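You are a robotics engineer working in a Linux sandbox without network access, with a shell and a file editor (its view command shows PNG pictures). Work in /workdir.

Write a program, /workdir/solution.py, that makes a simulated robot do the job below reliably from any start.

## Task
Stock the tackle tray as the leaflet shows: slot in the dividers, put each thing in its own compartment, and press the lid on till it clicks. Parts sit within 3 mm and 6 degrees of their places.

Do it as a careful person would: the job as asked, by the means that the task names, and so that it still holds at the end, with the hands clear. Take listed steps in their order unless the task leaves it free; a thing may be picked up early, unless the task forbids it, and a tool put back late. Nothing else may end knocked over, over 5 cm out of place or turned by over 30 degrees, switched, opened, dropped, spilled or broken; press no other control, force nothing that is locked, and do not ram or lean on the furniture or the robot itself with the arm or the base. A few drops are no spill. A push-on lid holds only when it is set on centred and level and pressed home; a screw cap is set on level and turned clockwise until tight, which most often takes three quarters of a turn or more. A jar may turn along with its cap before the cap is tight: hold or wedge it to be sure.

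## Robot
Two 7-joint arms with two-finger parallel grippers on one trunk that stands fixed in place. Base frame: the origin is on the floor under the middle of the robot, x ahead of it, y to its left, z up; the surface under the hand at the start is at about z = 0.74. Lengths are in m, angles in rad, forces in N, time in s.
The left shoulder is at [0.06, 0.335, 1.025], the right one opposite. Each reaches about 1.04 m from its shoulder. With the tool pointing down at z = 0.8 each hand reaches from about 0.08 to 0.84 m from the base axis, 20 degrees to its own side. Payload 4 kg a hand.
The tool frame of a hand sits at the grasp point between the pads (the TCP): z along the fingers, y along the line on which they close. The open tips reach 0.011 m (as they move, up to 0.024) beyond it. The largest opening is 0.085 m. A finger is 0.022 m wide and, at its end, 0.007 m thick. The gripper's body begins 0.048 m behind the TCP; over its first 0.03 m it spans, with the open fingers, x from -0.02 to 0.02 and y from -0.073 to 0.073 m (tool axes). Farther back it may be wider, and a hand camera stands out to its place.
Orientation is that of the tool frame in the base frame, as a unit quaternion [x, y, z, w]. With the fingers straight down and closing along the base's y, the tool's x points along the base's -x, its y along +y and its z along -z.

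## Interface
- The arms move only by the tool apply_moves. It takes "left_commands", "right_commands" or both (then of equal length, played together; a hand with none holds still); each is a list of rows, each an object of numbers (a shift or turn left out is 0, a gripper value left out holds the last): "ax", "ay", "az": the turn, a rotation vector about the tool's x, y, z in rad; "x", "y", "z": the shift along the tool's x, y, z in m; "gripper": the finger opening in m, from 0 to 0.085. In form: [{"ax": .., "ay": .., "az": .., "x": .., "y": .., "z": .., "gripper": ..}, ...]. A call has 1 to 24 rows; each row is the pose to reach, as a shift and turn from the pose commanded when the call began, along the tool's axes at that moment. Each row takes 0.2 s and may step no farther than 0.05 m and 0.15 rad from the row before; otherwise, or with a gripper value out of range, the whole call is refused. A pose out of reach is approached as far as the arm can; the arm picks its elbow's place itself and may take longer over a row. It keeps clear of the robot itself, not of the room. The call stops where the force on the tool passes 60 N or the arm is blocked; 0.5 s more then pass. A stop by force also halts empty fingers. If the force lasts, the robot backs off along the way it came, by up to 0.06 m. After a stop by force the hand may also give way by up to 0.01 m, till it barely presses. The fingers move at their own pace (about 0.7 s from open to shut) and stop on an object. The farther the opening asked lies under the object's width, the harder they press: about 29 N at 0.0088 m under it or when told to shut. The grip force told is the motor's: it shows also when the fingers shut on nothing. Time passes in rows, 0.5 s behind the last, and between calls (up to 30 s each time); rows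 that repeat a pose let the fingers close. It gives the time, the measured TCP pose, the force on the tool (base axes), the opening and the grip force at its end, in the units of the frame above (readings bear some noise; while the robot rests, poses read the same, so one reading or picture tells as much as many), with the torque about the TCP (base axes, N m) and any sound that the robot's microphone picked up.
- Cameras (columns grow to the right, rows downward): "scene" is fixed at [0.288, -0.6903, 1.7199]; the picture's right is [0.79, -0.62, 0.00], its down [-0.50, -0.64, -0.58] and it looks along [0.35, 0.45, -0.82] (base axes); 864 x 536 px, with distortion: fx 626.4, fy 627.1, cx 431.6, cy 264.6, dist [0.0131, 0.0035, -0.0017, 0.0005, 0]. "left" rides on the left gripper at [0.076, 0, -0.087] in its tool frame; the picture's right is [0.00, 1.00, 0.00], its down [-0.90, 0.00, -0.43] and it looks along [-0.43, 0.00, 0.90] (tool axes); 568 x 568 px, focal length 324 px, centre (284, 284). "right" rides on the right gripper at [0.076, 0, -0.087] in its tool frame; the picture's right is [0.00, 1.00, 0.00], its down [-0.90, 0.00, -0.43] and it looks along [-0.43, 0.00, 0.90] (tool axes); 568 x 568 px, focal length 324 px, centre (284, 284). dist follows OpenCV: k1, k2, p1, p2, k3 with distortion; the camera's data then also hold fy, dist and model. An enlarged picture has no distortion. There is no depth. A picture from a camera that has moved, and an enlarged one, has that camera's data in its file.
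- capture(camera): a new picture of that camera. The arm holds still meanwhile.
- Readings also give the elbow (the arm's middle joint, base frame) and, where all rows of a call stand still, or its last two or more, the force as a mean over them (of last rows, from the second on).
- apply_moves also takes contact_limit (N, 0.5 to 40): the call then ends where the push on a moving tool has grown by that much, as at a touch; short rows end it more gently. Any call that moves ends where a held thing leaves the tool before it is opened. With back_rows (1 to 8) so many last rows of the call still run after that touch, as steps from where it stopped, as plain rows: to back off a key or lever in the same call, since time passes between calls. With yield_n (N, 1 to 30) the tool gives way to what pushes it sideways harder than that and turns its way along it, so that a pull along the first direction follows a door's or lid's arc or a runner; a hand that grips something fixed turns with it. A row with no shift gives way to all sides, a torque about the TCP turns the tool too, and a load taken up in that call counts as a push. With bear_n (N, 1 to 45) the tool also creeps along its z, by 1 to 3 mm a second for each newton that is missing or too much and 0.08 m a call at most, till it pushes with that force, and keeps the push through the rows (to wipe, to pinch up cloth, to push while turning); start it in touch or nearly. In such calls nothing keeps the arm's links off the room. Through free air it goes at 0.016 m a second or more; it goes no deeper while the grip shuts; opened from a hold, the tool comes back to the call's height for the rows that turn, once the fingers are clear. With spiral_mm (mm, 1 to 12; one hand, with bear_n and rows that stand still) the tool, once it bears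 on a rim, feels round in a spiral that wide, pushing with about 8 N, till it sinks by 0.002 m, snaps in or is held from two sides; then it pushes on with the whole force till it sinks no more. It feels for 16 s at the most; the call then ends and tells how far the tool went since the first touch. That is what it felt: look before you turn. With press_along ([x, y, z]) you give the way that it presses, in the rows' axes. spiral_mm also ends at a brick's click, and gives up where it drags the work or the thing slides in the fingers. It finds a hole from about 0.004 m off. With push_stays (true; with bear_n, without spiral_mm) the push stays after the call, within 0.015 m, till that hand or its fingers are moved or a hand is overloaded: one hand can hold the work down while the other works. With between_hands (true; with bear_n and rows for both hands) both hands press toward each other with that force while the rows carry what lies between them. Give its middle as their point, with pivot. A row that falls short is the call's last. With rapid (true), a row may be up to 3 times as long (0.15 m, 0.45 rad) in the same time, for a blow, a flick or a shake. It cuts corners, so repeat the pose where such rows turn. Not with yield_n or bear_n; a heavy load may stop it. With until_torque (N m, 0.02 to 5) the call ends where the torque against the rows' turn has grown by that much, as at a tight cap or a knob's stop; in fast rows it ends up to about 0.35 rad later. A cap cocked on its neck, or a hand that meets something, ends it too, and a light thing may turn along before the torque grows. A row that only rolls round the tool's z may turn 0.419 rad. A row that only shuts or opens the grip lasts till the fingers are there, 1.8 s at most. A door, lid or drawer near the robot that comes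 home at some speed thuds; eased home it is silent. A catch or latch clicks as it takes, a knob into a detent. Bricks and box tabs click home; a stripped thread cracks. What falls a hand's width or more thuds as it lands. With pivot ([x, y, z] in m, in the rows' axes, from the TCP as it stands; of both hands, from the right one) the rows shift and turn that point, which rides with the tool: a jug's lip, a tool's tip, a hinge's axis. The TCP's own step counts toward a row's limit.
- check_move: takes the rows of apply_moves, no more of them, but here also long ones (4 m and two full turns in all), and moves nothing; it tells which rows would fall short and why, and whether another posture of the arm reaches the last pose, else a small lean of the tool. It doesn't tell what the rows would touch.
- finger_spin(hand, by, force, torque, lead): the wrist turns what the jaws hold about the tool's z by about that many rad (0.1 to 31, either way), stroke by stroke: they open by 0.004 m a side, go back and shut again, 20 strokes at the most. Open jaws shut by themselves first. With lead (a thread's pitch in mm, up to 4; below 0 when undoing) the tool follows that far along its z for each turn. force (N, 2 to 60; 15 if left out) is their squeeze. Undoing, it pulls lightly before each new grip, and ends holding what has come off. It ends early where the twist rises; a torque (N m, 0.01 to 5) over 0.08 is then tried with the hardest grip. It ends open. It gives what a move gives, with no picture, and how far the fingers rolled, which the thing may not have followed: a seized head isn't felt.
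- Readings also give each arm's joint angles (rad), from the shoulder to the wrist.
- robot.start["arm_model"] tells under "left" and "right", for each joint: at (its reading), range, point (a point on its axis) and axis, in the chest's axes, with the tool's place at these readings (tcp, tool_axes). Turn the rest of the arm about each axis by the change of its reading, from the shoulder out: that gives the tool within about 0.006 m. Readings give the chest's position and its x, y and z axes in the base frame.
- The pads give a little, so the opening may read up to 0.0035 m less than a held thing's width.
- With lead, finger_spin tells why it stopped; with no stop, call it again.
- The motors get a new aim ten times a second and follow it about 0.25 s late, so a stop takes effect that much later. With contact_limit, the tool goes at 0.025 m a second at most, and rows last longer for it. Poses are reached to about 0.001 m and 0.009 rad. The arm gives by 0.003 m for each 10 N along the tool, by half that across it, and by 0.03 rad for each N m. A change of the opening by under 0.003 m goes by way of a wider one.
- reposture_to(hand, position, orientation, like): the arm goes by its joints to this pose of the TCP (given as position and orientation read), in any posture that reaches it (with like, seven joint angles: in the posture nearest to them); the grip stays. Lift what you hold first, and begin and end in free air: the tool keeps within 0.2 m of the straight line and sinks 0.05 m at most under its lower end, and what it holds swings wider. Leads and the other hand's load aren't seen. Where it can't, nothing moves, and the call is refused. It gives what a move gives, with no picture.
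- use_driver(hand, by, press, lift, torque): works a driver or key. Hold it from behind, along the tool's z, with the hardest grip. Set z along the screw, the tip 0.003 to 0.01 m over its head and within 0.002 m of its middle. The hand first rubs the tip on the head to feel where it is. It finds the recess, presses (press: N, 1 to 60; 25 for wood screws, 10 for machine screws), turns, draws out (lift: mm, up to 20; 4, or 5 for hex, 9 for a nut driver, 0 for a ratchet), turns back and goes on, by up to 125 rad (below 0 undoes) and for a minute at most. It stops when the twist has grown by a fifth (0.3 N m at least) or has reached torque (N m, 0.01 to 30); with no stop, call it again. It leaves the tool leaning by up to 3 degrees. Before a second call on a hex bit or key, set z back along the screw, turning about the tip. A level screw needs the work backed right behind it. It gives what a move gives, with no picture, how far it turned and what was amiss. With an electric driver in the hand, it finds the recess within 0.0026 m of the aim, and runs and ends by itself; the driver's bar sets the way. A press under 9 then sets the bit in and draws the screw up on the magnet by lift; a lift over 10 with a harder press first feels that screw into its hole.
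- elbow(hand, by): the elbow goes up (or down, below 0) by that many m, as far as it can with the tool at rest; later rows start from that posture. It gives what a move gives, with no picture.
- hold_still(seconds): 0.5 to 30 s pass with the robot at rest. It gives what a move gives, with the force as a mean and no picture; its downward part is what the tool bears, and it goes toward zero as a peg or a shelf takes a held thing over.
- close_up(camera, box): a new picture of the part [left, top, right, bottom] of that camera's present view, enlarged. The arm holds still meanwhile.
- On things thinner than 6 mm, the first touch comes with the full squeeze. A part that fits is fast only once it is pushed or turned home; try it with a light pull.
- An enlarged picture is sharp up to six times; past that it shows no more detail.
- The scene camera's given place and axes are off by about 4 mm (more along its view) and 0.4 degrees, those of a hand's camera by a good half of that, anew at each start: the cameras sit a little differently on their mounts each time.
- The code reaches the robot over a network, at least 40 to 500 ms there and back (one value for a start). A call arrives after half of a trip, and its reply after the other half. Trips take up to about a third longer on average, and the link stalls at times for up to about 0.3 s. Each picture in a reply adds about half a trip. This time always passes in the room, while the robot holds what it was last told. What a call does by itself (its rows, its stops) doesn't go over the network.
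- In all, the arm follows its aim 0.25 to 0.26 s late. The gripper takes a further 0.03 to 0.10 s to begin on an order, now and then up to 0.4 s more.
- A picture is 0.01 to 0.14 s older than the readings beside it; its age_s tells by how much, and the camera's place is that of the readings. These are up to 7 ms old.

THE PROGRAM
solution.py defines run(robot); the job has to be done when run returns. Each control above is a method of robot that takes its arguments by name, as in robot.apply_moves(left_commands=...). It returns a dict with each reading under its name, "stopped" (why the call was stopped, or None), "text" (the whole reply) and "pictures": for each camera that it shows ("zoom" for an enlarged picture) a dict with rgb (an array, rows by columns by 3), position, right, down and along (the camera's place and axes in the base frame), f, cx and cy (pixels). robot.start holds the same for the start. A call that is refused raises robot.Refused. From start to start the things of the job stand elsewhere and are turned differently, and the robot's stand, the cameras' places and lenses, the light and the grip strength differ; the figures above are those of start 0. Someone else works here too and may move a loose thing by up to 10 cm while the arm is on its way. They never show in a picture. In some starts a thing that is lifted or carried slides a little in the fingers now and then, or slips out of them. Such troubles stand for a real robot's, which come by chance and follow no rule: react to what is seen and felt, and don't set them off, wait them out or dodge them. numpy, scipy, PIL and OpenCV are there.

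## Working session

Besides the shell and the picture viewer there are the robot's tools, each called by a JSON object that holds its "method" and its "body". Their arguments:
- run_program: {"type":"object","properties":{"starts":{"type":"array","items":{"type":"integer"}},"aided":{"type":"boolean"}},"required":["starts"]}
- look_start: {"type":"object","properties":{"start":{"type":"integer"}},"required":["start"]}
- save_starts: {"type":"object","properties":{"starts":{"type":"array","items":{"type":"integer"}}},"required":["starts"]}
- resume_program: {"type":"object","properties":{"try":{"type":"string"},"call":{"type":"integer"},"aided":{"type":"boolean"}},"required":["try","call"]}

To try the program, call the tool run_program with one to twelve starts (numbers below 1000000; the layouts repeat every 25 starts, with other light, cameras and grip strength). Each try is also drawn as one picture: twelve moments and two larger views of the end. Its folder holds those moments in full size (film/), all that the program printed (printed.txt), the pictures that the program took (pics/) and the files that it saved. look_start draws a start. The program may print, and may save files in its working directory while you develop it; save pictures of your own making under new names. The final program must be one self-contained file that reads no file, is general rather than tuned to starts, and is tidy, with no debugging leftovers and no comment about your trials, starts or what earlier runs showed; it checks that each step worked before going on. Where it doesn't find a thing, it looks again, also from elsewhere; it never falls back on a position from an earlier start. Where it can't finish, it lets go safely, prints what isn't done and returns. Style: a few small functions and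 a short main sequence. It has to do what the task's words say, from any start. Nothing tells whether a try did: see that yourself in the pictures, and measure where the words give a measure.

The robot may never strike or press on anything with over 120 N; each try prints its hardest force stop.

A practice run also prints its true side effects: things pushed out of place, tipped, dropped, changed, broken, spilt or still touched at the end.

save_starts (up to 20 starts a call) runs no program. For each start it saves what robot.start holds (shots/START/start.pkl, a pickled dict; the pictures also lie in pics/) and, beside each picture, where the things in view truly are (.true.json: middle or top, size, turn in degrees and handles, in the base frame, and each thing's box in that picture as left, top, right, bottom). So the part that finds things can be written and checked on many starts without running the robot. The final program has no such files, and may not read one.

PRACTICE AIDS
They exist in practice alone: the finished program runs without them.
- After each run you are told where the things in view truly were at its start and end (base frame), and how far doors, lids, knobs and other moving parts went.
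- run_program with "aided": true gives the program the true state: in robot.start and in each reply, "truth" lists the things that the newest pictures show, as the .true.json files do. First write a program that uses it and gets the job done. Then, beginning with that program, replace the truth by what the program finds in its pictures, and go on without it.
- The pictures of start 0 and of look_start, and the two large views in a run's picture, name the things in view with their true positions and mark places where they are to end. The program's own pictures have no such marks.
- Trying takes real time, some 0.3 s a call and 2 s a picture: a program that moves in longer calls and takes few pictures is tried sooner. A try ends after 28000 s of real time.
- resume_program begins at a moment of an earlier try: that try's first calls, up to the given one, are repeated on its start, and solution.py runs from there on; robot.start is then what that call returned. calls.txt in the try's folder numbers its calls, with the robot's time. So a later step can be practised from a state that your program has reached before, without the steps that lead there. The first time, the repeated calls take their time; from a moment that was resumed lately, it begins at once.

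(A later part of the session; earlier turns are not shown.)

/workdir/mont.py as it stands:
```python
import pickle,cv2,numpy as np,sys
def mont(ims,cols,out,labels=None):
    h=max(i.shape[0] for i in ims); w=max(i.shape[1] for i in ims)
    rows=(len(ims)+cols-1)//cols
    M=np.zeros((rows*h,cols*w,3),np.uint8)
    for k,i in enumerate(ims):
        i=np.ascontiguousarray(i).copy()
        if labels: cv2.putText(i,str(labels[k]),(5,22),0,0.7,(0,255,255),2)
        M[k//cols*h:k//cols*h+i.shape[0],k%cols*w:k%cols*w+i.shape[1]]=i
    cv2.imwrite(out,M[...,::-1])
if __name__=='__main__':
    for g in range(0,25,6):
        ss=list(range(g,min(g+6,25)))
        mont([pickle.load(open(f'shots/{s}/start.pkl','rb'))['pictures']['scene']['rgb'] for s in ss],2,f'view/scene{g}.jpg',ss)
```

```bash
cd /workdir && cat src/g_lid.py src/h_main.py src/dbg.py src/x_full.py src/x_drop.py mk.sh ed.py sm.sh th.sh hist.py dr.py; ls
```

```text
# ---------------------------------------------------------------- the lid
# Its frame lies in the middle of the underside of its skirt, with y along the handle.

LID_HALF, LID_TOP, HANDLE_TOP = np.array([0.0944, 0.1394]), 0.0098, 0.028
LID_CORNERS = np.c_[LID_HALF * [(1, 1), (-1, 1), (-1, -1), (1, -1)], [LID_TOP] * 4]
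LID_FRAME = along_lines([(0.98 * a + 0.02 * b, 0.02 * a + 0.98 * b) for a, b in zip(LID_CORNERS, np.roll(LID_CORNERS, 1, 0))], 0.004)
LID = box((*-LID_HALF - 0.0013, 0), (*LID_HALF + 0.0013, LID_TOP))
LID_PLACE = frame(-0.007 * Z)
HANDLE = along_lines([[(x, -0.03, HANDLE_TOP), (x, 0.03, HANDLE_TOP)] for x in (-0.003, 0, 0.003)], 0.004)


def navy(rgb):
    """How much bluer than the mat and the wood each pixel is."""
    red, green, blue = np.moveaxis(rgb, -1, 0)
    return np.maximum(100 * (blue - np.maximum(red, 0.5 * (red + green))) / (cv2.blur(green, (15, 15)) + 15), 0)


def match_lid(view, pose, reach):
    return match_strips(view, navy(view.rgb), pose, LID_FRAME, 0.0026, reach, 1.0)


def match_lid_outline(view, pose, reach):
    return match_outline(view, navy(view.rgb), pose, LID, reach, 1.0)


def fit_lid(views, pose):
    leeway = [0.007] * 3 + [0.05] * 3
    pose, count = fit_pose(match_lid, views, pose, leeway, (0.01, 0.005, 0.002))
    print('  lid',[v.n for v in views],show(pose),count)
    if count < 50:
        raise Trouble("the lid is not where it was")
    return fit_pose(match_lid_outline, views, pose, leeway, (0.003, 0.001))[0]


def spot_lid(view, z):
    grid = Grid(view.pose[:3, 3], 0.4, 0.002)
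    points = grid.points(z + LID_TOP)
    response = np.minimum(sample(navy(view.rgb), view.project(points)) / 20, 1) * view.shows(points)
    response = cv2.morphologyEx(response, cv2.MORPH_TOPHAT, np.ones((13, 13)))
    return find_pattern(grid, response, z, np.r_[LID_FRAME[0], HANDLE[0]], np.radians(np.arange(-90, 90, 1.5)))


def find_lid(bench):
    arm = bench.right
    for x, y in ((-0.1, -0.36), (-0.05, -0.1), (-0.1, -0.55), (0.05, -0.4)):
        arm.face(placed(bench.tray, (x, y, 0)), 0.34, slant=-0.2)
        view = arm.snap()
        pose, score = max((spot_lid(view, z) for z in np.linspace(MAT, RIM, 3)), key=lambda found: found[1])
        print('  spot lid',show(pose),score)
        if score > 0.25:
            views = []
            for twist in (1.2, -1.2):
                arm.face(pose[:3, 3], 0.28, twist, -0.35)
                views.append(arm.snap())
            return fit_lid(views, pose)
    raise Trouble("the lid was not found")


def take_lid(bench):
    """Pinch the lid's handle; gives the tool's pose in the lid's frame."""
    arm, hold = bench.right, pinch(0.0135 * Z, attitude(-np.pi / 2), 0.014)
    pose = find_lid(bench)
    grasp = min((nudged(pose @ hold, [0, 0, 0, 0, 0, half]) for half in (0, np.pi)), key=lambda grasp: abs(arm.roll(grasp)))
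    arm.travel(shifted(grasp, 0.025 * Z), gap=0.04)
    arm.home_in(shifted(grasp, 0.025 * Z))
    view = arm.snap()
    print('  handle',np.median(sample(navy(view.rgb), view.project(placed(pose, HANDLE[0])))))
    if np.median(sample(navy(view.rgb), view.project(placed(pose, HANDLE[0])))) < 12:
        raise Trouble("the lid has moved")
    arm.take(grasp, 0.014)
    return hold


def set_lid_on(bench, hold):
    """Lower the lid, centred and level, until its skirt is round the rim."""
    arm = bench.right
    arm.travel(bench.tray @ frame(0.03 * Z) @ hold)
    for aside in 0.0012 * np.array([0 * X, 0 * X, Y, -Y, X, -X]):
        arm.move(bench.tray @ frame(0.012 * Z) @ hold, pace=0.005)
        expected = arm.pose @ np.linalg.inv(hold)
        hold = np.linalg.inv(fit_lid(bench.two_views(arm, expected[:3, 3], 0.3), expected)) @ arm.pose
        print('  in hand',between(expected,arm.pose @ np.linalg.inv(hold))*1e3)
        above = bench.tray @ frame(aside + 0.005 * Z) @ hold
        arm.home_in(above, 0.0004)
        arm.feel(above, shifted(above, -0.02 * Z), limit=5, pace=0.001)
        print('  set',(arm.pose - bench.tray @ hold)[:3, 3]*1e3,extra(arm))
        if (arm.pose - bench.tray @ hold)[2, 3] < -0.0045:
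            return
    raise Trouble("the lid does not go over the rim")


def close_lid(bench):
    arm = bench.right
    print('lid')
    bench.watch(arm.other)
    set_lid_on(bench, take_lid(bench))
    for force in (22, 30, 38):
        arm.feel(shifted(arm.aim, -0.02 * Z), limit=force, pace=0.001)
        print('  press',force,arm.pose[:3,3]*1e3,extra(arm))
        if clicked := any(sound in arm.reply["text"] for sound in ("snap", "click")):
            break
    arm.release(0.04)
    pose = fit_lid(bench.two_views(arm, bench.tray[:3, 3], 0.3), bench.tray @ LID_PLACE)
    print('  end',between(bench.tray @ LID_PLACE,pose)*1e3)
    if not clicked or (apart(pose, bench.tray @ LID_PLACE) > TOLERANCE).any():
        raise Trouble("the lid has not clicked home")


# ---------------------------------------------------------------- the job

def do_job(bench):
    """Work through the leaflet's steps; gives what is left undone."""
    if not bench.attempt(bench.calibrate):
        return "the dividers, the tackle and the lid"
    tackle = Tackle(bench)
    for count, (lane, slot) in enumerate(SLOTS):
        if not bench.attempt(slot_divider, tackle, lane, slot):
            return f"{len(SLOTS) - count} of the dividers, the tackle and the lid"
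    stock(tackle)
    if missing := [thing.name for thing in tackle.things if not thing.done]:
        return f"the {', the '.join(missing)} and the lid"
    return None if bench.attempt(close_lid, bench) else "the lid"


def run(robot):
    bench = Bench(robot)
    undone = do_job(bench)
    bench.attempt(bench.withdraw)
    print(f"Not done: {undone}." if undone else "The tray is stocked and its lid has clicked on.")
# ---- debug
import pickle, time
LOG=[]
def keep(tag,v,**k):
    d=dict(v.__dict__);d['rgb']=d['grey']=None;d['free']=cv2.imencode('.png',v.free)[1];d['raw']=cv2.imencode('.png',v.raw)[1];LOG.append((tag,d,k))
_vi=View.__init__
def _init(self,picture,arm):
    _vi(self,picture,arm);self.raw=picture['rgb'];self.tool=arm.pose;self.gap=arm.gap;self.other=(arm.other.pose,arm.other.gap);self.cast=arm.cast.copy();self.side=arm.side;self.n=len(LOG);self.t=arm.reply['t'];keep('v',self)
View.__init__=_init
np.set_printoptions(suppress=True,linewidth=200,precision=2)
def show(p): return f"{np.round(p[:3,3]*1e3,1)} {np.round(np.degrees(turn_of(p)),2)}"
def extra(arm): return [l[:150] for l in arm.reply['text'].split('\n') if not l.startswith(('left_','right_','t:','chest')) and 'joints allow' not in l and 'as was asked' not in l]
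import builtins
_out=open('out.txt','w')
COUNT=[0]
class Abort(Exception): pass
def print(*a):
    builtins.print(*a,file=_out,flush=True)
    if str(a[0]).startswith(('Trouble','  leaflet')):
        COUNT[0]+=1
        if COUNT[0]>LIMITS[0]: raise Abort()
LIMITS=[12,3000,4200]
T0=time.time();SPENT={}
def clock(): return f"wall {time.time()-T0:.0f} cpu {time.process_time():.0f} "+' '.join(f'{k[:5]} {n}/{s:.0f}' for k,(n,s) in SPENT.items())
class Timed:
    def __init__(s,robot): s.robot=robot;s.start=robot.start;s.Refused=robot.Refused
    def __getattr__(s,k):
        def f(**kw):
            t=time.time();r=getattr(s.robot,k)(**kw);n,x=SPENT.get(k,(0,0));SPENT[k]=(n+1,x+time.time()-t)
            if 'heard' in r['text']: print('  HEARD',[l for l in r['text'].split('\n') if 'heard' in l],r.get('t'))
            if r.get('t',0)>LIMITS[1] or time.time()-T0>LIMITS[2]: raise Abort()
            return r
        return f
NOTES=[]
def note(tag,name,views,pose): NOTES.append((tag,name,[v.n for v in views],pose))
def tilt(p): return np.degrees(np.arccos(np.clip(p[2,2],-1,1)))
def att(p): return f"{np.round(p[:3,3]*1e3)} {np.round(Rotation.from_matrix(p[:3,:3]@attitude(0)).as_euler('ZXY',degrees=True))}"
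_run=run
def run(robot):
  try: _run(Timed(robot))
  except Abort: print('ABORT')
  except Exception:
    import traceback;print(traceback.format_exc())
  finally: print('END',clock());pickle.dump((LOG,NOTES),open('log.pkl','wb'))
LIMITS[:]=[17,3000,5000]
_take=take_divider;_N=[0]
def take_divider(bench,pose,place):
    hold=_take(bench,pose,place);_N[0]+=1;r=bench.right
    rng=np.random.default_rng(int(abs(r.robot.start['pictures']['scene']['position'][0])*1e6))
    k,j=rng.integers(1,9),rng.integers(4)
    if _N[0]==k:
        d=np.array([*[(0,.008),(.025,.015),(.045,.018),(.035,-.012)][j],.06]);print('  DROP',k,d*1e3)
        r.move(shifted(r.aim,.04*Z),shifted(r.aim,d),rest=0);r.taken_at=None;r.grip(.03);raise Slip('let fall')
    return hold
_att=Bench.attempt
Bench.attempt=lambda s,step,*a,**k:_att(s,step,*a,**k) or step is slot_divider
_run=run
def run(robot):
  try: _run(Timed(robot))
  except Abort: print('ABORT')
  except Exception:
    import traceback;print(traceback.format_exc())
  finally: print('END',clock());pickle.dump((LOG,NOTES),open('log.pkl','wb'))
#!/bin/bash
cd /workdir; cat src/[a-h]_*.py src/dbg.py src/x_$1.py > solution.py; python -m py_compile solution.py
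def edit(path,*pairs):
    s=open(path).read()
    for a,b in zip(pairs[::2],pairs[1::2]):
        if isinstance(a,tuple):
            assert s.count(a[0])==1,(path,a[0],s.count(a[0]))
            i=s.index(a[0]);j=s.index(a[1],i+1) if a[1] else len(s);s=s[:i]+b+s[j:]
        else:
            assert s.count(a)==1,(path,a,s.count(a));s=s.replace(a,b)
    open(path,'w').write(s)
#!/bin/bash
for d in runs/$1*; do echo "== ${d#runs/}"; awk '/^[a-z]/{n=$1" "$2" "$3} /Trouble|Traceback|Error|ABORT|END|Not done|stocked|BLOCKED|HEARD|DROP|REPOSTURE/{print n": "$0}' $d/out.txt | sed 's/ at \[.*\] t / t /; s/  */ /g; s/ cpu.*//' | cut -c1-140; done
#!/bin/bash
# th.sh run name
sed 's/ wall .*//; s/  */ /g; s/\[ /[/g; s/ \]/]/g; s/\. / /g; s/\.\]/]/g' runs/$1/out.txt | awk -v n="$2" '/^[a-z]/{p=index($0,n)==1} p' | grep -v "${3:-released\|sighted\|plan\|RIBS}" | cut -c1-165
import sys,re,glob
def hist(run,sel):
    out={};name=None
    for l in open(run+'/out.txt'):
        m=re.match(r'([a-z ]+) (12|27|inf) \d',l)
        if m: name=m[1];continue
        if l.startswith(('lid','divider')): name=None
        if not name: continue
        o=out.setdefault(name,[]);B=[[float(x) for x in b.replace(',',' ').split()] for b in re.findall(r'\[([-\d., e+]*)\]',l)]
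        if l.startswith('  inspect'): o.append('t'+re.search(r'tilt (\d+)',l)[1]+('' if sum(B[-1])/4>.52 and (B[-1][1]+B[-1][3])/2>.66 else f'?{B[0][0]:.0f}'))
        elif l.startswith('  move'): o.append(f"[{l.split()[1][0]}{float(l.split()[2]):.0f} g{float(l.split()[3])*1e3:.0f} {B[1][1]:.0f},{B[1][2]:.0f}>{B[3][1]:.0f},{B[3][2]:.0f}]")
        elif l.startswith('  laid'): o.append('L' if B[0][2]<6 else 'Lx')
        elif l.startswith('  error'): o.append('e'+'/'.join(l.split()[1:3]))
        elif l.startswith('  drag '): o.append('DRAG')
        elif l.startswith('  leaflet'): o.append('SEEK')
        elif l.startswith('Trouble'): o.append('!'+'_'.join(l.split('.')[0].split()[-2:]))
    for n,o in out.items():
        if sel(n,o): print(run.split('start')[1],n,':',' '.join(o))
for r in sorted(glob.glob(f'runs/{sys.argv[1]}*')):
    hist(r,lambda n,o:(sum(x[0] in '[D' for x in o)>2 or any(x[0] in '!S' for x in o)) and not (r.endswith('021_start79') and n=='blue minnow'))
import sys,re,glob
for r in sorted(sum((glob.glob(f'runs/{a}*') for a in sys.argv[1:]),[])):
    L=open(r+'/out.txt').read().split('\n');name=None
    B=lambda l:[[float(x) for x in b.replace(',',' ').split()] for b in re.findall(r'\[([-\d., e+]*)\]',l)]
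    for i,l in enumerate(L):
        m=re.match(r'([a-z ]+) \S+ -?\d',l)
        if m and l[0]!=' ': name=m[1]
        if l.startswith('  drag ') and L[i+1].startswith('  dragged'):
            j=next((k for k in range(i,len(L)) if L[k].startswith('  inspect')),None)
            if j is None or name=='divider': continue
            b=B(l);w=l.split()
            print(r[5:8],r.split('start')[1],name.split()[-1],'g',round(float(w[3])*1e3),[int(x) for x in b[1]],'way',[round(x,1) for x in b[2][:2]],'got',[round(x,1) for x in B(L[j])[3][:2]],'touch',b[3][2],b[4][2],'end',B(L[i+1])[0][2],B(L[i+1])[1])
__pycache__
bak
cal22.npy
dr.py
e1.py
ed.py
fit0.py
geo0.py
hist.py
lg.sh
lib0.py
mk.sh
mont.py
off.py
pics
runs
shots
sm.sh
solution.py
src
start0
t1.py
t10.py
t11.py
t12.py
t13.py
t14.py
t15.py
t16.py
t17.py
t18.pkl
t18.py
t19.py
t2.py
t20.pkl
t20.py
t21.py
t22.py
t23.py
t24.py
t3.py
t4.py
t5.py
t6.py
t7.py
t8.py
t9.py
th.sh
undef.py
view
vw.py
```

```bash
cd /workdir; python dr.py 019 020 021; python hist.py 021 | cut -c1-260
```

```text
019 28 pot g 23 [75, 0, 0] way [2.6, -4.0] got [2.2, -4.3] touch -0.94 0.0 end 0.6 [0.1, -1.0, 3.5]
019 29 pot g 16 [59, 0, 0] way [-5.7, 2.4] got [-5.7, 1.0] touch 0.94 0.2 end 0.3 [-1.8, 0.2, 4.5]
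019 31 pot g 10 [-91, 0, 0] way [-9.2, 0.1] got [-5.3, 0.4] touch 0.07 -1.2 end 0.8 [-0.6, -0.2, 2.0]
019 31 pot g 23 [-91, 3, 0] way [-3.7, -0.3] got [-5.1, -0.7] touch 1.36 0.9 end 0.2 [0.1, -0.1, 1.8]
019 31 crankbait g 18 [-92, 0, 0] way [1.2, -2.6] got [0.1, -3.3] touch -3.25 0.4 end 0.2 [-1.3, 0.7, 2.7]
019 33 pot g 16 [90, 0, 0] way [-4.6, 0.3] got [-6.8, -0.9] touch 0.23 0.8 end 0.3 [0.8, -0.3, 2.3]
019 34 bobber g 20 [-75, 0, 0] way [2.8, 0.8] got [1.1, 2.4] touch -0.97 -0.2 end 0.6 [-1.3, -0.1, 4.1]
019 34 bobber g 20 [45, 3, -6] way [1.7, -1.5] got [1.6, -0.7] touch -2.07 1.0 end 0.2 [-0.5, 0.3, 2.2]
019 34 bobber g 14 [0, 0, 0] way [0.1, -0.7] got [0.3, -0.3] touch -3.07 0.4 end 0.1 [-0.5, 1.1, 2.5]
019 34 bobber g 14 [30, 3, 0] way [0.4, -0.6] got [0.1, 0.1] touch -0.03 1.0 end 0.4 [-0.8, 0.6, 2.6]
019 34 bobber g 14 [-30, 3, 0] way [-0.2, -0.6] got [0.3, 0.2] touch -2.05 0.2 end 0.5 [0.6, -1.1, 1.7]
019 44 pot g 10 [-29, 0, 0] way [2.6, 4.1] got [2.6, 0.9] touch -0.56 1.1 end 0.2 [-0.3, -0.1, 0.4]
019 44 pot g 16 [1, 0, 0] way [-0.0, 3.5] got [-13.6, 1.8] touch -4.36 0.7 end 0.1 [-0.6, 1.6, 4.3]
019 44 pot g 10 [91, 0, 0] way [13.5, 1.5] got [-4.2, 1.9] touch -2.5 -0.2 end 0.8 [0.6, -0.4, 7.2]
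019 51 crankbait g 18 [89, 0, 0] way [2.1, -1.6] got [4.0, -1.5] touch -5.03 0.5 end -0.0 [0.8, -0.4, 3.6]
019 51 crankbait g 18 [-21, 0, -34] way [25.0, 0.0] got [14.0, -1.7] touch 5.73 0.3 end 2.1 [1.0, 1.7, 9.0]
019 52 bobber g 20 [60, 0, 0] way [-1.8, 0.9] got [-1.5, 4.5] touch -5.35 0.3 end 1.1 [0.5, 1.2, 4.1]
019 52 bobber g 20 [0, 6, 0] way [-0.2, -3.8] got [0.5, -1.6] touch -1.37 0.2 end -0.2 [1.9, 1.5, 2.3]
019 52 bobber g 20 [0, 3, 0] way [-0.4, -4.2] got [-1.1, -1.8] touch -1.29 0.3 end 0.1 [0.7, 1.6, 3.6]
019 52 bobber g 20 [0, 3, 0] way [-0.4, -3.6] got [-0.3, -1.4] touch -1.37 0.6 end 0.0 [-0.6, 1.7, 2.7]
019 52 bobber g 20 [0, 3, 0] way [-0.3, -3.8] got [-0.5, -2.2] touch -1.64 1.0 end 0.3 [1.2, 1.7, 4.8]
021 77 pot g 16 [-57, 0, 0] way [-5.0, -2.4] got [-1.8, -0.5] touch -0.05 0.7 end 0.5 [0.8, 0.0, 0.0]
021 77 pot g 23 [-57, 0, 0] way [-3.3, -1.9] got [-2.8, -1.6] touch 0.26 0.7 end 0.7 [0.4, 0.4, -0.2]
021 77 bobber g 20 [3, -6, 0] way [-0.5, 2.7] got [-1.1, 2.2] touch -1.57 0.3 end 1.0 [0.3, -2.1, 2.3]
021 77 sinker g 14 [-42, 3, -23] way [24.5, 4.9] got [13.2, 6.7] touch -10.14 -0.1 end 0.1 [-0.2, 0.4, -0.1]
021 77 sinker g 14 [-42, 6, -23] way [20.8, 13.9] got [18.3, 16.9] touch -9.19 -0.3 end -0.3 [0.3, -0.7, 2.2]
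021 77 bobber g 9 [18, 0, 0] way [-0.8, 2.7] got [-0.4, 1.9] touch -1.77 0.9 end 0.9 [0.8, 0.3, 1.1]
021 80 pot g 16 [90, 0, 0] way [5.5, 0.2] got [0.9, -0.7] touch -0.04 0.1 end 0.5 [-1.6, -0.3, 2.6]
021 80 pot g 23 [90, 3, 0] way [4.6, 0.8] got [4.7, 0.8] touch -0.32 1.5 end 0.3 [0.0, -1.0, 2.6]
021 82 pot g 16 [60, 0, 0] way [5.9, -3.0] got [-0.5, 0.1] touch 2.46 0.0 end -0.6 [0.0, -0.4, -0.6]
021 82 pot g 16 [60, 0, 0] way [6.3, -2.9] got [5.5, -3.1] touch -0.6 0.2 end 0.6 [-0.9, 2.1, 5.9]
021 86 pot g 23 [-60, 6, 0] way [-4.6, -3.0] got [-0.6, -0.4] touch 0.9 0.6 end 0.5 [0.4, -1.0, -0.7]
021 86 pot g 23 [-60, 0, 0] way [-3.7, -2.6] got [-2.4, -2.0] touch -1.1 -0.3 end 0.1 [0.0, 0.6, 1.5]
021 87 pot g 23 [-75, -6, 0] way [3.1, 1.0] got [0.0, 0.5] touch -0.01 -0.1 end 0.3 [-0.4, -0.5, 0.2]
021 87 pot g 23 [90, 6, 0] way [4.4, 0.2] got [-0.0, -0.1] touch 4.04 0.7 end -0.4 [0.0, -0.7, 0.4]
021 87 pot g 23 [90, 6, 0] way [4.4, 0.2] got [-0.6, 0.7] touch 0.23 0.0 end 0.4 [-0.3, 1.0, -0.2]
021 87 pot g 16 [90, 0, 0] way [4.8, -0.4] got [1.8, 0.6] touch -0.87 0.9 end 0.4 [-0.2, -0.2, 0.0]
021 87 pot g 23 [75, 3, 0] way [3.2, -0.8] got [1.4, -1.0] touch -0.45 0.3 end 0.4 [0.0, 0.2, 0.7]
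021 94 pot g 23 [75, 0, 0] way [3.5, -0.8] got [-1.6, -0.2] touch 3.17 -0.7 end -0.0 [0.1, -0.6, -0.9]
021 94 pot g 23 [75, 3, 0] way [3.6, -0.9] got [-0.9, -0.3] touch -0.49 0.6 end -0.1 [0.3, 0.2, 0.1]
021 94 pot g 23 [90, 3, 0] way [4.3, -0.4] got [3.2, -0.8] touch -0.96 0.8 end 0.9 [-0.1, -0.7, 0.7]
021 94 pot g 23 [90, 0, 0] way [4.1, -0.6] got [3.6, -0.9] touch -0.95 0.6 end -0.0 [-1.0, 1.1, 3.1]
021 95 pot g 23 [90, 0, 0] way [-3.0, -0.1] got [-3.1, 0.3] touch -1.51 0.7 end 0.7 [0.2, -0.8, 0.1]
021 95 pot g 16 [105, 0, 0] way [4.6, 1.3] got [2.3, 0.1] touch -0.32 0.6 end 0.5 [-0.8, -0.6, 2.6]
76 split shot pot : t0 [r0 g47 0,-6>-0,-6] !has_moved t159?113 SEEK t0 [r0 g47 0,0>0,-0] L t1 e11.4/0.7 DRAG t1 e11.4/1.2 DRAG t1 e11.3/0.7 DRAG t1 e11.4/1.1 DRAG t1 e11.3/0.7 DRAG t1 e11.4/1.0 t1 e11.5/1.2
76 second sinker : t110 t110 [r12 g34 0,-52>0,46] t1 [r0 g34 0,0>0,-1] !slipped_out t127?202 SEEK t0 [r0 g34 0,-6>-0,-6] L t1 e0.4/0.7 t0 e0.4/0.3
77 swivel pot : t166?105 SEEK t2 [r1 g47 0,-11>-1,-10] L t0 e7.7/0.3 DRAG t0 e7.7/0.3 DRAG t0 e7.7/0.3 DRAG t0 e7.7/0.1 DRAG t1 e7.6/0.6 DRAG t0 e7.6/0.1 t0 e7.5/0.2
77 split shot pot : t81 [l6 g47 0,-40>0,40] !slipped_out t0 [r0 g47 0,0>0,-0] L t0 e5.6/0.1 DRAG t0 e3.8/0.1 DRAG t0 e0.6/0.4 t0 e1.0/0.4
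77 second sinker : t0 [l9 g28 0,-40>0,-40] !slipped_out t0?148 SEEK t0 t0 t0 DRAG t0 DRAG t1 [l14 g34 0,-23>0,-23] t2 [r0 g34 0,0>0,-2] L t0 e1.0/0.2 t1 e1.0/0.9
77 first sinker : t97?153 SEEK t0 [r2 g34 0,0>-0,-0] L t0 e0.2/0.1 t0 e0.4/0.1
77 second bobber : t171?164 SEEK t2 [r0 g43 0,0>0,-2] L t1 e2.7/1.3 DRAG t2 e2.2/2.0 t0 e2.8/0.3 DRAG t1 e0.9/1.4
77 first bobber : t158?177 SEEK t2 [l2 g43 0,11>0,14] L t1 e0.8/1.2 t0 e0.8/0.4
77 yellow crankbait : t11 [r3 g40 6,-6>-5,-1] !slipped_out t92?201 SEEK t170 t169 t156 [l36 g40 -6,-57>-3,46] t176 [l38 g40 3,-57>0,46] t0 [r-0 g40 0,-6>0,-6] L t0 e1.1/0.4 t0 e1.3/0.0
77 blue minnow : t65?222 SEEK t4 t4 [r17 g33 -3,-57>0,-57] t1 [r-0 g33 6,-0>5,-1] L t3 e0.6/3.0 t2 e0.6/2.2
79 split shot pot : t0 [r0 g47 0,0>0,-0] !slipped_out t92?90 SEEK t1 [r0 g47 0,0>0,1] L t0 e0.9/0.3 t1 e1.0/1.2
79 second sinker : t1 [l4 g34 0,0>0,0] t0 [r0 g34 0,0>0,-0] !slipped_out t0?109 SEEK t1 [r0 g34 0,0>-1,-1] L t0 e1.0/0.1 t0 e1.9/0.4
80 swivel pot : t2 [r1 g47 0,-11>0,-13] L t0 e5.8/0.3 DRAG t0 e5.5/0.4 DRAG t0 e4.7/0.3 DRAG t0 e0.2/0.1
82 swivel pot : t24 [r0 g47 0,-23>0,1] L t0 e9.5/0.2 DRAG t0 e9.3/0.1 DRAG t0 e9.2/0.3 DRAG t0 e9.3/0.4 DRAG t0 e9.2/0.2 DRAG t0 e9.5/0.1
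82 split shot pot : t22 [l0 g47 0,-17>0,4] L t0 e6.6/0.2 DRAG t0 e6.9/0.4 DRAG t1 e0.6/1.2
82 blue minnow : t122 t122 t122 [l33 g33 14,0>-14,-0] t58 [r18 g33 14,0>-14,-0] t35 [r14 g33 14,0>-14,-0] t2 [l0 g33 -6,0>-5,2] L t0 e0.7/0.5
83 swivel pot : t174?107 SEEK SEEK t148?120 SEEK SEEK t163?133 SEEK SEEK t152?146 SEEK SEEK t149?159 SEEK SEEK t167?172 SEEK SEEK
86 swivel pot : t1 [l4 g47 0,0>0,0] t1 [r0 g47 0,0>-0,1] L t0 e5.5/0.1 DRAG t1 e4.5/1.0 DRAG t0 e1.6/0.5 t2 e1.8/1.8
86 split shot pot : t0 [r0 g47 0,0>-0,0] L t0 e9.5/0.5 DRAG t0 e10.2/0.1 DRAG t1 e10.4/0.6 DRAG t0 e10.1/0.2 DRAG t0 e9.5/0.4 DRAG t0 e10.2/0.4 t0 e10.3/0.4
86 yellow crankbait : t0 [l4 g40 0,0>0,0] t0 [r0 g40 0,0>-0,-0] !has_moved t107?174 SEEK t1 [l3 g40 -9,11>-8,12] L t0 e2.5/1.7 t0 e2.5/1.4
86 pink minnow : t1 [l6 g63 -3,0>-3,0] !proper_hold !slipped_out t0 t2 [l9 g27 -6,0>-3,0] !slipped_out t1 [l11 g63 -3,0>-3,0] !proper_hold !slipped_out t20 [l15 g63 -17,0>3,0] !proper_hold !slipped_out t20 [l16 g33 -17,-0>3,0] t2 [r0 g27 3,0>2,-2] L t2 e1.0/2.
86 blue minnow : t59 t58 [l19 g23 23,-17>-6,-23] t35 [l12 g33 -14,0>14,0] t3 [r-0 g33 6,6>8,5] L t1 e0.5/1.5 t0 e0.6/0.2
87 swivel pot : t0 [r0 g47 0,0>-0,-0] L t1 e3.3/0.5 DRAG t1 e4.4/1.4 DRAG t1 e4.4/1.0 DRAG t0 e4.9/0.4 DRAG t1 e3.3/0.6 DRAG t1 e0.7/1.0 t1 e1.7/0.7
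87 split shot pot : t2 [r0 g47 0,0>0,2] L t1 e12.1/1.4 DRAG t2 e12.1/1.9 DRAG t0 e11.7/0.2 DRAG t2 e11.7/1.6 DRAG t2 e11.6/1.6 DRAG t2 e12.2/1.8 t1 e12.8/1.4
87 green crankbait : t3 [r8 g30 -6,-17>-3,-18] !proper_hold !slipped_out t2 t2 [r10 g40 -6,-23>-4,-23] !proper_hold !slipped_out t1 [l12 g40 -14,-0>-11,0] t0 [r0 g40 0,0>-0,0] L t0 e0.8/1.1 t0 e1.4/1.2
91 first bobber : t1 [l2 g43 0,17>0,17] !it_was t34 [l3 g43 -11,-17>-1,16] L t3 e0.9/2.6
91 green crankbait : t3 t2 [r12 g34 0,-40>0,-40] !slipped_out t98?239 SEEK t168 t167 [l32 g40 0,52>6,-57] !slipped_out t101 [l33 g40 -14,0>9,-11] !has_moved
91 yellow crankbait : t0 [r1 g40 0,-6>-0,-5] !has_moved t81?181 SEEK t0 [l6 g40 0,0>0,0] t0 [r-0 g40 0,0>-0,-0] L t0 e0.2/0.2
91 blue minnow : t1 [l5 g33 0,0>0,0] t3 [r0 g33 0,0>3,-1] !slipped_out t90?219 SEEK SEEK t138 t118
94 swivel pot : t21 [r1 g47 0,-29>0,-8] L t1 e3.6/1.1 DRAG t0 e3.7/0.4 DRAG t1 e4.3/0.8 DRAG t1 e1.3/0.6
95 blue minnow : t27 t35 [r21 g33 -6,0>-14,-0] t36 [l13 g45 -11,0>14,0] t3 [r-0 g33 3,6>5,7] L t1 e0.8/0.6
97 first sinker : t0 [r0 g34 0,0>0,-0] L t0 e0.8/0.3 t0 e2.9/0.0 [r3 g28 0,0>-0,0] !met_something t0 e2.7/0.2 [r3 g28 0,0>0,-0] L t0 e1.9/0.3 t0 e1.9/0.4
97 second bobber : t2 [r0 g43 0,0>-0,-2] !has_moved t166?129 SEEK t2 [r0 g43 0,0>-0,-2] L t2 e0.8/1.7 t2 e0.9/2.3 t2 e0.9/1.5
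97 yellow crankbait : t2 [r0 g40 -3,0>-3,-2] !slipped_out t66?161 SEEK t167 t168 t168 [l31 g40 3,52>3,-57] t3 [r0 g52 3,-0>-0,-1] L t0 e1.1/0.6 t0 e1.1/0.2 t0 e1.0/0.3
97 blue minnow : t139 t140 t141 [r48 g23 0,-52>-14,-57] t106 [l31 g33 -14,0>14,0] t31 [l13 g33 -11,0>14,0] t0 [r-0 g33 -3,0>-3,0] L t0 e1.0/0.5 t0 e1.0/0.6 t2 e0.6/2.5
```

View /workdir/start0/pics/000_scene.png

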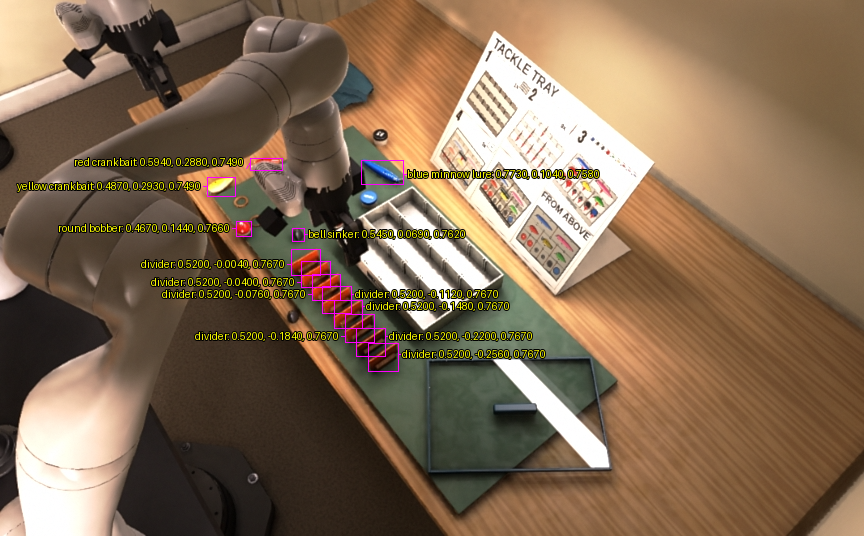

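```bash
cd /workdir && for s in 76 83 86 94 95 91; do echo "== $s"; grep -E "^  (inspect|fallen|drag|took [0-9])|Trouble|DROP|^swivel" runs/021_start$s/out.txt | awk '/^swivel/{exit} {print}' | sed 's/ at \[.*\] t / t /; s/  */ /g; s/\[ /[/g; s/ \]/]/g' | cut -c1-150 | head -12; done; grep -h "^  took \[" runs/02[01]*/out.txt | sed 's/.*\] \([0-9.-]*\) \[.*/\1/' | sort -n | uniq -c | tr '\n' ';'; cat t11.py t22.py off.py | head -70
```

```text
== 76
 DROP 7 [25. 15. 60.]
Trouble: let fall. t 248.6
 inspect right [66, 67] [597. -256.9 760.5] [143.93 1.33 -0.72] tilt 144 moved [6.61 2.19 -6.47] [0.91 1.08 0.58 1.18]
 fallen [67.75 344.1 74.69 23.92] [597. -263. 786.] [-89. -1. 14.]
 drag right -4.0 0.04010999999999999 [597. -257. 794.] [1. 0. 0.] [-24.52 -4.88 0.] 45.8 [0.48 -0.05 -9.84] [0.1 -0.4 0.7]
 dragged [-0.48 -0.02 0.6] [0.8 0.9 2.5]
Trouble: the fallen divider had to be drawn into the clear. t 395.3
 inspect right [75, 76] [596.2 -257.2 760.9] [142.99 0.69 -1.07] tilt 143 moved [5.82 2.81 -6.09] [0.9 1.08 0.57 1.17]
 fallen [69.66 343.48 71.65 23.39] [597. -263. 786.] [-90. -1. 13.]
 drag right -4.0 0.04010999999999999 [596. -257. 795.] [0. 0. 0.] [-25. 0. 0.] -45.8 [-0.02 -0.78 -11.09] [-0.5 -1.2 0.2]
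 dragged [0.2 0.2 1.2] [1.5 0.1 2.9]
Trouble: the fallen divider had to be drawn into the clear. t 448.9
== 83
 DROP 4 [45. 18. 60.]
Trouble: let fall. t 185.3
 inspect right [68, 69] [567.7 -112. 757.8] [-0.04 10.43 -0.79] tilt 10 moved [5.14 0.74 -9.22] [0.89 1.2 0.92 1.18]
 fallen [215.39 52.43 52.79 318.44] [571. -130. 775.] [-91. -10. 46.]
 drag right -4.0 0.04010999999999999 [568. -112. 786.] [-1. 0. 0.] [-25. 0. 0.] -45.8 [0.26 1.06 -11.76] [-0.3 0.1 -0.9]
 dragged [-1.2 0.5 -1.6] [7. -6.7 8.4]
Trouble: the fallen divider had to be drawn into the clear. t 459.9
 inspect right [77, 78] [537.9 101.5 768.1] [-73.43 -7.69 2.69] tilt 74 moved [0.81 -1.93 1.14] [-0.33 0.69 -0.06 1.13]
 inspect right [79, 80] [543.4 -109.7 758.5] [-2.3 12.54 -38.91] tilt 13 moved [-16.94 8.2 -8.55] [0.94 1.18 0.9 1.18]
 fallen [156.46 34.55 154.93 331.83] [535. -126. 777.] [-130. -11. 44.]
 drag right -4.0 0.04010999999999999 [543. -110. 789.] [-40. 0. 0.] [-9.57 -23.1 0.] -45.8 [0.99 0.34 -12.32] [0. 0.8 -0.6]
 dragged [-0.33 -0.1 0.8] [4. 4.2 5.]
== 86
 DROP 1 [45. 18. 60.]
Trouble: let fall. t 61.9
 inspect right [68, 69] [563.8 32.1 751.5] [-0.02 0.65 -0.46] tilt 1 moved [0.02 2.42 -15.51] [0.84 1.17 0.94 1.17]
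 fallen [213.11 35.87 110.3 279.61] [564. 20. 770.] [-90. -1. 30.]
 drag right -4.0 0.04010999999999999 [564. 32. 775.] [-0. 0. 0.] [4.88 24.52 0.] -45.8 [-0.64 1.72 -2.7] [-1.4 -0.3 0.6]
 dragged [0.22 0.28 0.4] [1.2 -0.8 2.2]
Trouble: the fallen divider had to be drawn into the clear. t 386.3
 inspect right [77, 78] [569.7 56.6 751.6] [0.8 0.34 -34.38] tilt 1 moved [-0. 2.09 -15.4] [0.8 1.15 0.93 1.16]
 fallen [183.43 130.19 117.68 273.63] [580. 71. 769.] [56. 1. 45.]
 drag right -4.0 0.04010999999999999 [570. 57. 775.] [-34. 0. 0.] [25. 0. 0.] -45.8 [0.29 1.48 -3.05] [0.1 -0.7 0.9]
 dragged [-0.1 -0.2 0.5] [-0.7 -0.7 3.9]
Trouble: the fallen divider had to be drawn into the clear. t 440.4
== 94
 DROP 2 [25. 15. 60.]
Trouble: let fall. t 93.9
 inspect right [67, 68] [545.2 -77.6 761.7] [-33.94 1.98 4.12] tilt 34 moved [4.3 -0.3 -5.29] [0.91 1.17 0.64 1.16]
 fallen [107.23 32.55 150.66 343.74] [547. -84. 787.] [-87. -3. 16.]
 drag right -4.0 0.04010999999999999 [545. -78. 796.] [3. 0. 0.] [-23.1 -9.57 0.] 45.8 [0.16 0.02 -11.5] [-0.2 0.2 0.4]
 dragged [-0.1 0.17 0.5] [0.4 0.8 2.3]
Trouble: the fallen divider had to be drawn into the clear. t 377.4
 inspect right [76, 77] [544.7 -77.3 761.7] [-36.42 0.4 2.14] tilt 36 moved [3.61 -0.26 -5.33] [0.89 1.1 0.62 1.16]
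 fallen [94.37 30.38 156.19 343.27] [545. -83. 787.] [-88. -1. 13.]
 drag right -4.0 0.04010999999999999 [545. -77. 795.] [2. 0. 0.] [-24.52 -4.88 0.] 45.8 [-0.05 0.29 -11.05] [0. -0.4 -0.8]
 dragged [-0.28 -0.52 0.8] [-1.2 -1.5 7.2]
Trouble: the fallen divider had to be drawn into the clear. t 433.6
== 95
 DROP 5 [35. -12. 60.]
Trouble: let fall. t 195.4
 inspect right [67, 68] [577.4 110.7 767.4] [-24.73 123.02 -102.03] tilt 100 moved [-0.3 -4.82 0.4] [-0.19 0.88 -0.12 0.83]
 inspect right [69, 70] [580.5 112.3 768.3] [98.2 31.21 18.5] tilt 102 moved [-6.73 8.08 1.31] [-0.13 0.88 -0.19 0.86]
 inspect right [71, 72] [555.3 -122.1 761.] [-1.41 -58.19 -169.97] tilt 38 moved [2.01 2.68 -6.01] [0.89 1.06 0.55 1.18]
 fallen [342.84 193. 30.72 85.19] [556. -127. 786.] [-90. -1. 12.]
 drag right -4.0 0.04010999999999999 [555. -122. 795.] [0. 0. 0.] [-23.1 -9.57 0.] -45.8 [0.28 0.13 -10.65] [0.6 -0.8 0.]
 dragged [-0. 0.47 0.7] [-0.9 1.6 4.7]
Trouble: the fallen divider had to be drawn into the clear. t 438.1
 inspect right [80, 81] [577.5 110.7 767.3] [-24.9 123.92 -101.19] tilt 101 moved [-0.06 -3.47 0.29] [-0.2 0.89 -0.12 0.85]
 inspect right [82, 83] [578.3 110.7 767.9] [-27.83 127.06 -100.29] tilt 103 moved [-9.3 6.38 0.89] [-0.13 0.86 -0.2 0.88]
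 inspect right [84, 85] [555.1 -124.5 762.3] [-36.2 4.08 -2.27] tilt 36 moved [3.67 2.26 -4.66] [0.88 1.14 0.58 1.18]
== 91
 DROP 1 [0. 8. 60.]
Trouble: let fall. t 77.3
Trouble: the divider is not in the fingers. t 112.0
Trouble: what was held slipped out. t 278.9
 inspect right [79, 80] [524.5 -125.9 751.9] [1.56 3.56 179.69] tilt 2 moved [-0.19 3.8 -15.09] [0.94 1.18 0.87 1.15]
 fallen [279.65 31.39 21.68 164.86] [525. -143. 770.] [-90. -1. 44.]
 drag right -1.2 0.04010999999999999 [528. -120. 777.] [60. 0. -6.] [9.57 23.1 0.] -45.8 [-0.76 0.61 -1.83] [0.7 0.7 0.8]
 dragged [0.43 0.1 0.2] [-0.1 0.3 1.5]
Trouble: the fallen divider had to be drawn into the clear. t 508.2
 inspect right [88, 89] [491.3 -59.6 763.6] [14.26 -98.79 -124.61] tilt 76 moved [8.22 -3.62 -3.44] [-0.23 0.74 -0.08 1.]
 inspect right [90, 91] [524.2 -112.6 751.1] [-0.16 0.08 164.87] tilt 0 moved [-0.25 4.07 -15.88] [0.92 1.19 0.93 1.15]
 fallen [272.1 15.81 32.29 176.05] [529. -95. 768.] [75. -0. 46.]
      2 0.0;      6 1.7;     19 1.8;     23 1.9;     34 2.0;     27 2.1;     16 2.2;      3 2.3;      2 2.4;from off import *
import re
class R: pass
def bench_of(run):
    s=int(run.split('start')[1]);robot=R();robot.start=pickle.load(open(f'shots/{s%25}/start.pkl','rb'));b=Bench(robot)
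    txt=open(f'runs/{run}/out.txt').read();head=txt[:txt.index('  leaflet')]
    P=lambda a,c:frame(np.array(a.split(),float)/1e3,turn(np.radians(np.array(c.split(),float))))
    b.tray=P(*re.findall(r'tray \[(.*?)\] \[(.*?)\]',head)[-1]);b.t0=P(*re.findall(r'calibrated.*?\[(.*?)\] \[(.*?)\]',head)[0])
    b.rack=[P(*m) for m in re.findall(r'took \[(.*?)\] \[(.*?)\]',head)]
    V=Lazy(run);return b,[V[k] for k in eval(re.search(r'leaflet .*?(\[.*\])',txt)[1])],V
if __name__=='__main__':
  ims=[]
  for run in sorted(glob.glob('runs/016*')):
    b,views,V=bench_of(run[5:]);T=Tackle(b);T.map_ground(views)
    im=u8(np.dstack([T.wood*200,T.mat*200,T.clutter*255]));dots(im,T.grid.cells(placed(b.t0,[(.17,.2,0),(.17,0,0),(.26,.2,0)]))[:,::-1],(255,255,255),6);cont(im,T.ground>.78,(255,255,0));ims.append(small(im[400:,380:860][::-1,::-1],300))
  mont(ims,4,'view/a.jpg')
from t11 import *
import off,io,contextlib
def tackle_of(run):
    b,views,V=bench_of(run);T=Tackle(b)
    with contextlib.redirect_stdout(io.StringIO()): T.map_ground(views)
    for th in T.things: th.pose=next((n[3] for n in V.N if n[0]=='inspect' and n[1]==th.name),None)
    T.clutter[morph(T.heights(T.things), cv2.MORPH_DILATE, 25) > 0] = 0
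    return b,T
def pl(T,th):
    with contextlib.redirect_stdout(io.StringIO()): m=plan(T,th)
    return ' '.join(f"{m.arm.side} {m.cost:.1f} {m.gap:.3f} {att(m.pick)} {att(m.put)} {m.arm.stretch(m.pick):.3f} {m.arm.stretch(m.put):.3f}".replace('.]',']').replace('. ',' ').split()) if m else None
if __name__=='__main__':
    b,T=tackle_of('019_start51');th=T.things[4];p=th.pose.copy()
    print('mat',[f(T.grid.points(0)[abs(T.ground-MAT)<1e-4],0)-b.t0[:3,3] for f in (np.min,np.max)])
    for dx in (0,-.005,-.01,-.02):
        th.pose=shifted(p,dx*X);print(dx,pl(T,th))
    th.pose=p
    for k in (0,1):
      for ty in (-.13,-.18,-.28):
        th=T.things[k];b.tray=frame((.74,ty,RIM))
        for o in T.things: o.pose=b.tray@o.place
        th.pose=frame((.6,.12,MAT+.0082),turn(-1.57*Z));print(k,ty,pl(T,th))
import glob,sys,os
def load_src(*names):
    return ''.join(open(f'/workdir/src/{n}.py').read() for n in names)
exec(''.join(open(f).read() for f in sorted(glob.glob('/workdir/src/[a-h]_*.py'))))
import pickle,time
from mont import mont
np.set_printoptions(suppress=True,linewidth=200,precision=2)
def show(p): return f"{np.round(p[:3,3]*1e3,1)} {np.round(np.degrees(turn_of(p)),1)}"
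def load(run):
    LOG,M=pickle.load(open(f'{run}/log.pkl','rb'));V=[]
    for tag,d,k in LOG:
        v=View.__new__(View);v.__dict__.update(d);v.raw=cv2.imdecode(d['raw'],1);v.rgb=v.raw.astype(np.float32)/d['cast'];V.append(v)
        if 'free' not in d:
            v.free=np.ones(v.rgb.shape[:2],np.uint8);v.free[max(0,int(v.centre[1]+.6*v.focal)):]=0;v.hide(placed(v.tool,hand_boxes(v.gap)[:6]));v.free=cv2.erode(v.free,np.ones((int(v.focal/80)+3,)*2),borderValue=0)
        else: v.free=cv2.imdecode(d['free'],0)
    return V,M
def u8(a): return np.ascontiguousarray(np.clip(a,0,255).astype(np.uint8))
def gam(v): return u8(255*(np.clip(v.rgb,0,255)/255)**.7)
def dots(im,px,c=(0,255,255),r=1):
    for p in px: cv2.circle(im,tuple(np.round(np.clip(p,-99,9999)*16).astype(int).tolist()),int(r*16),c,-1,cv2.LINE_AA,4)
def cont(im,m,c=(0,255,255)): cv2.drawContours(im,cv2.findContours((m>0).astype(np.uint8),cv2.RETR_LIST,1)[0],-1,c,1)
def small(im,n=400): return cv2.resize(im,(n,n*im.shape[0]//im.shape[1]),interpolation=cv2.INTER_AREA)
def kind(name):
    sh={'minnow':MINNOW,'crankbait':CRANKBAIT,'bobber':BOBBER,'sinker':SINKER}[name.split()[1]]
    return sh,{'round':'red','bell':'lead'}.get(name.split()[0],name.split()[0])
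def draw(v,sh,p,n=200,zoom=True):
    im=gam(v);dots(im,v.project(placed(p,outline(v,p,sh.hull,60 if v.focal>400 else 16)[0])),r=v.focal/1000)
    for paint,S,w in sh.patches:
        if w>1.5 and v.focal>400:
            vis=(S[:,3:]@p[:3,:3].T)@(v.pose[:3,3]-p[:3,3])>0;dots(im,v.project(placed(p,S[vis,:3]))[::2],(255,0,255),1)
    if zoom:
        h=int((np.ptp(sh.hull,axis=0).max()/2+.012)*v.focal/np.linalg.norm(v.pose[:3,3]-p[:3,3]))
```

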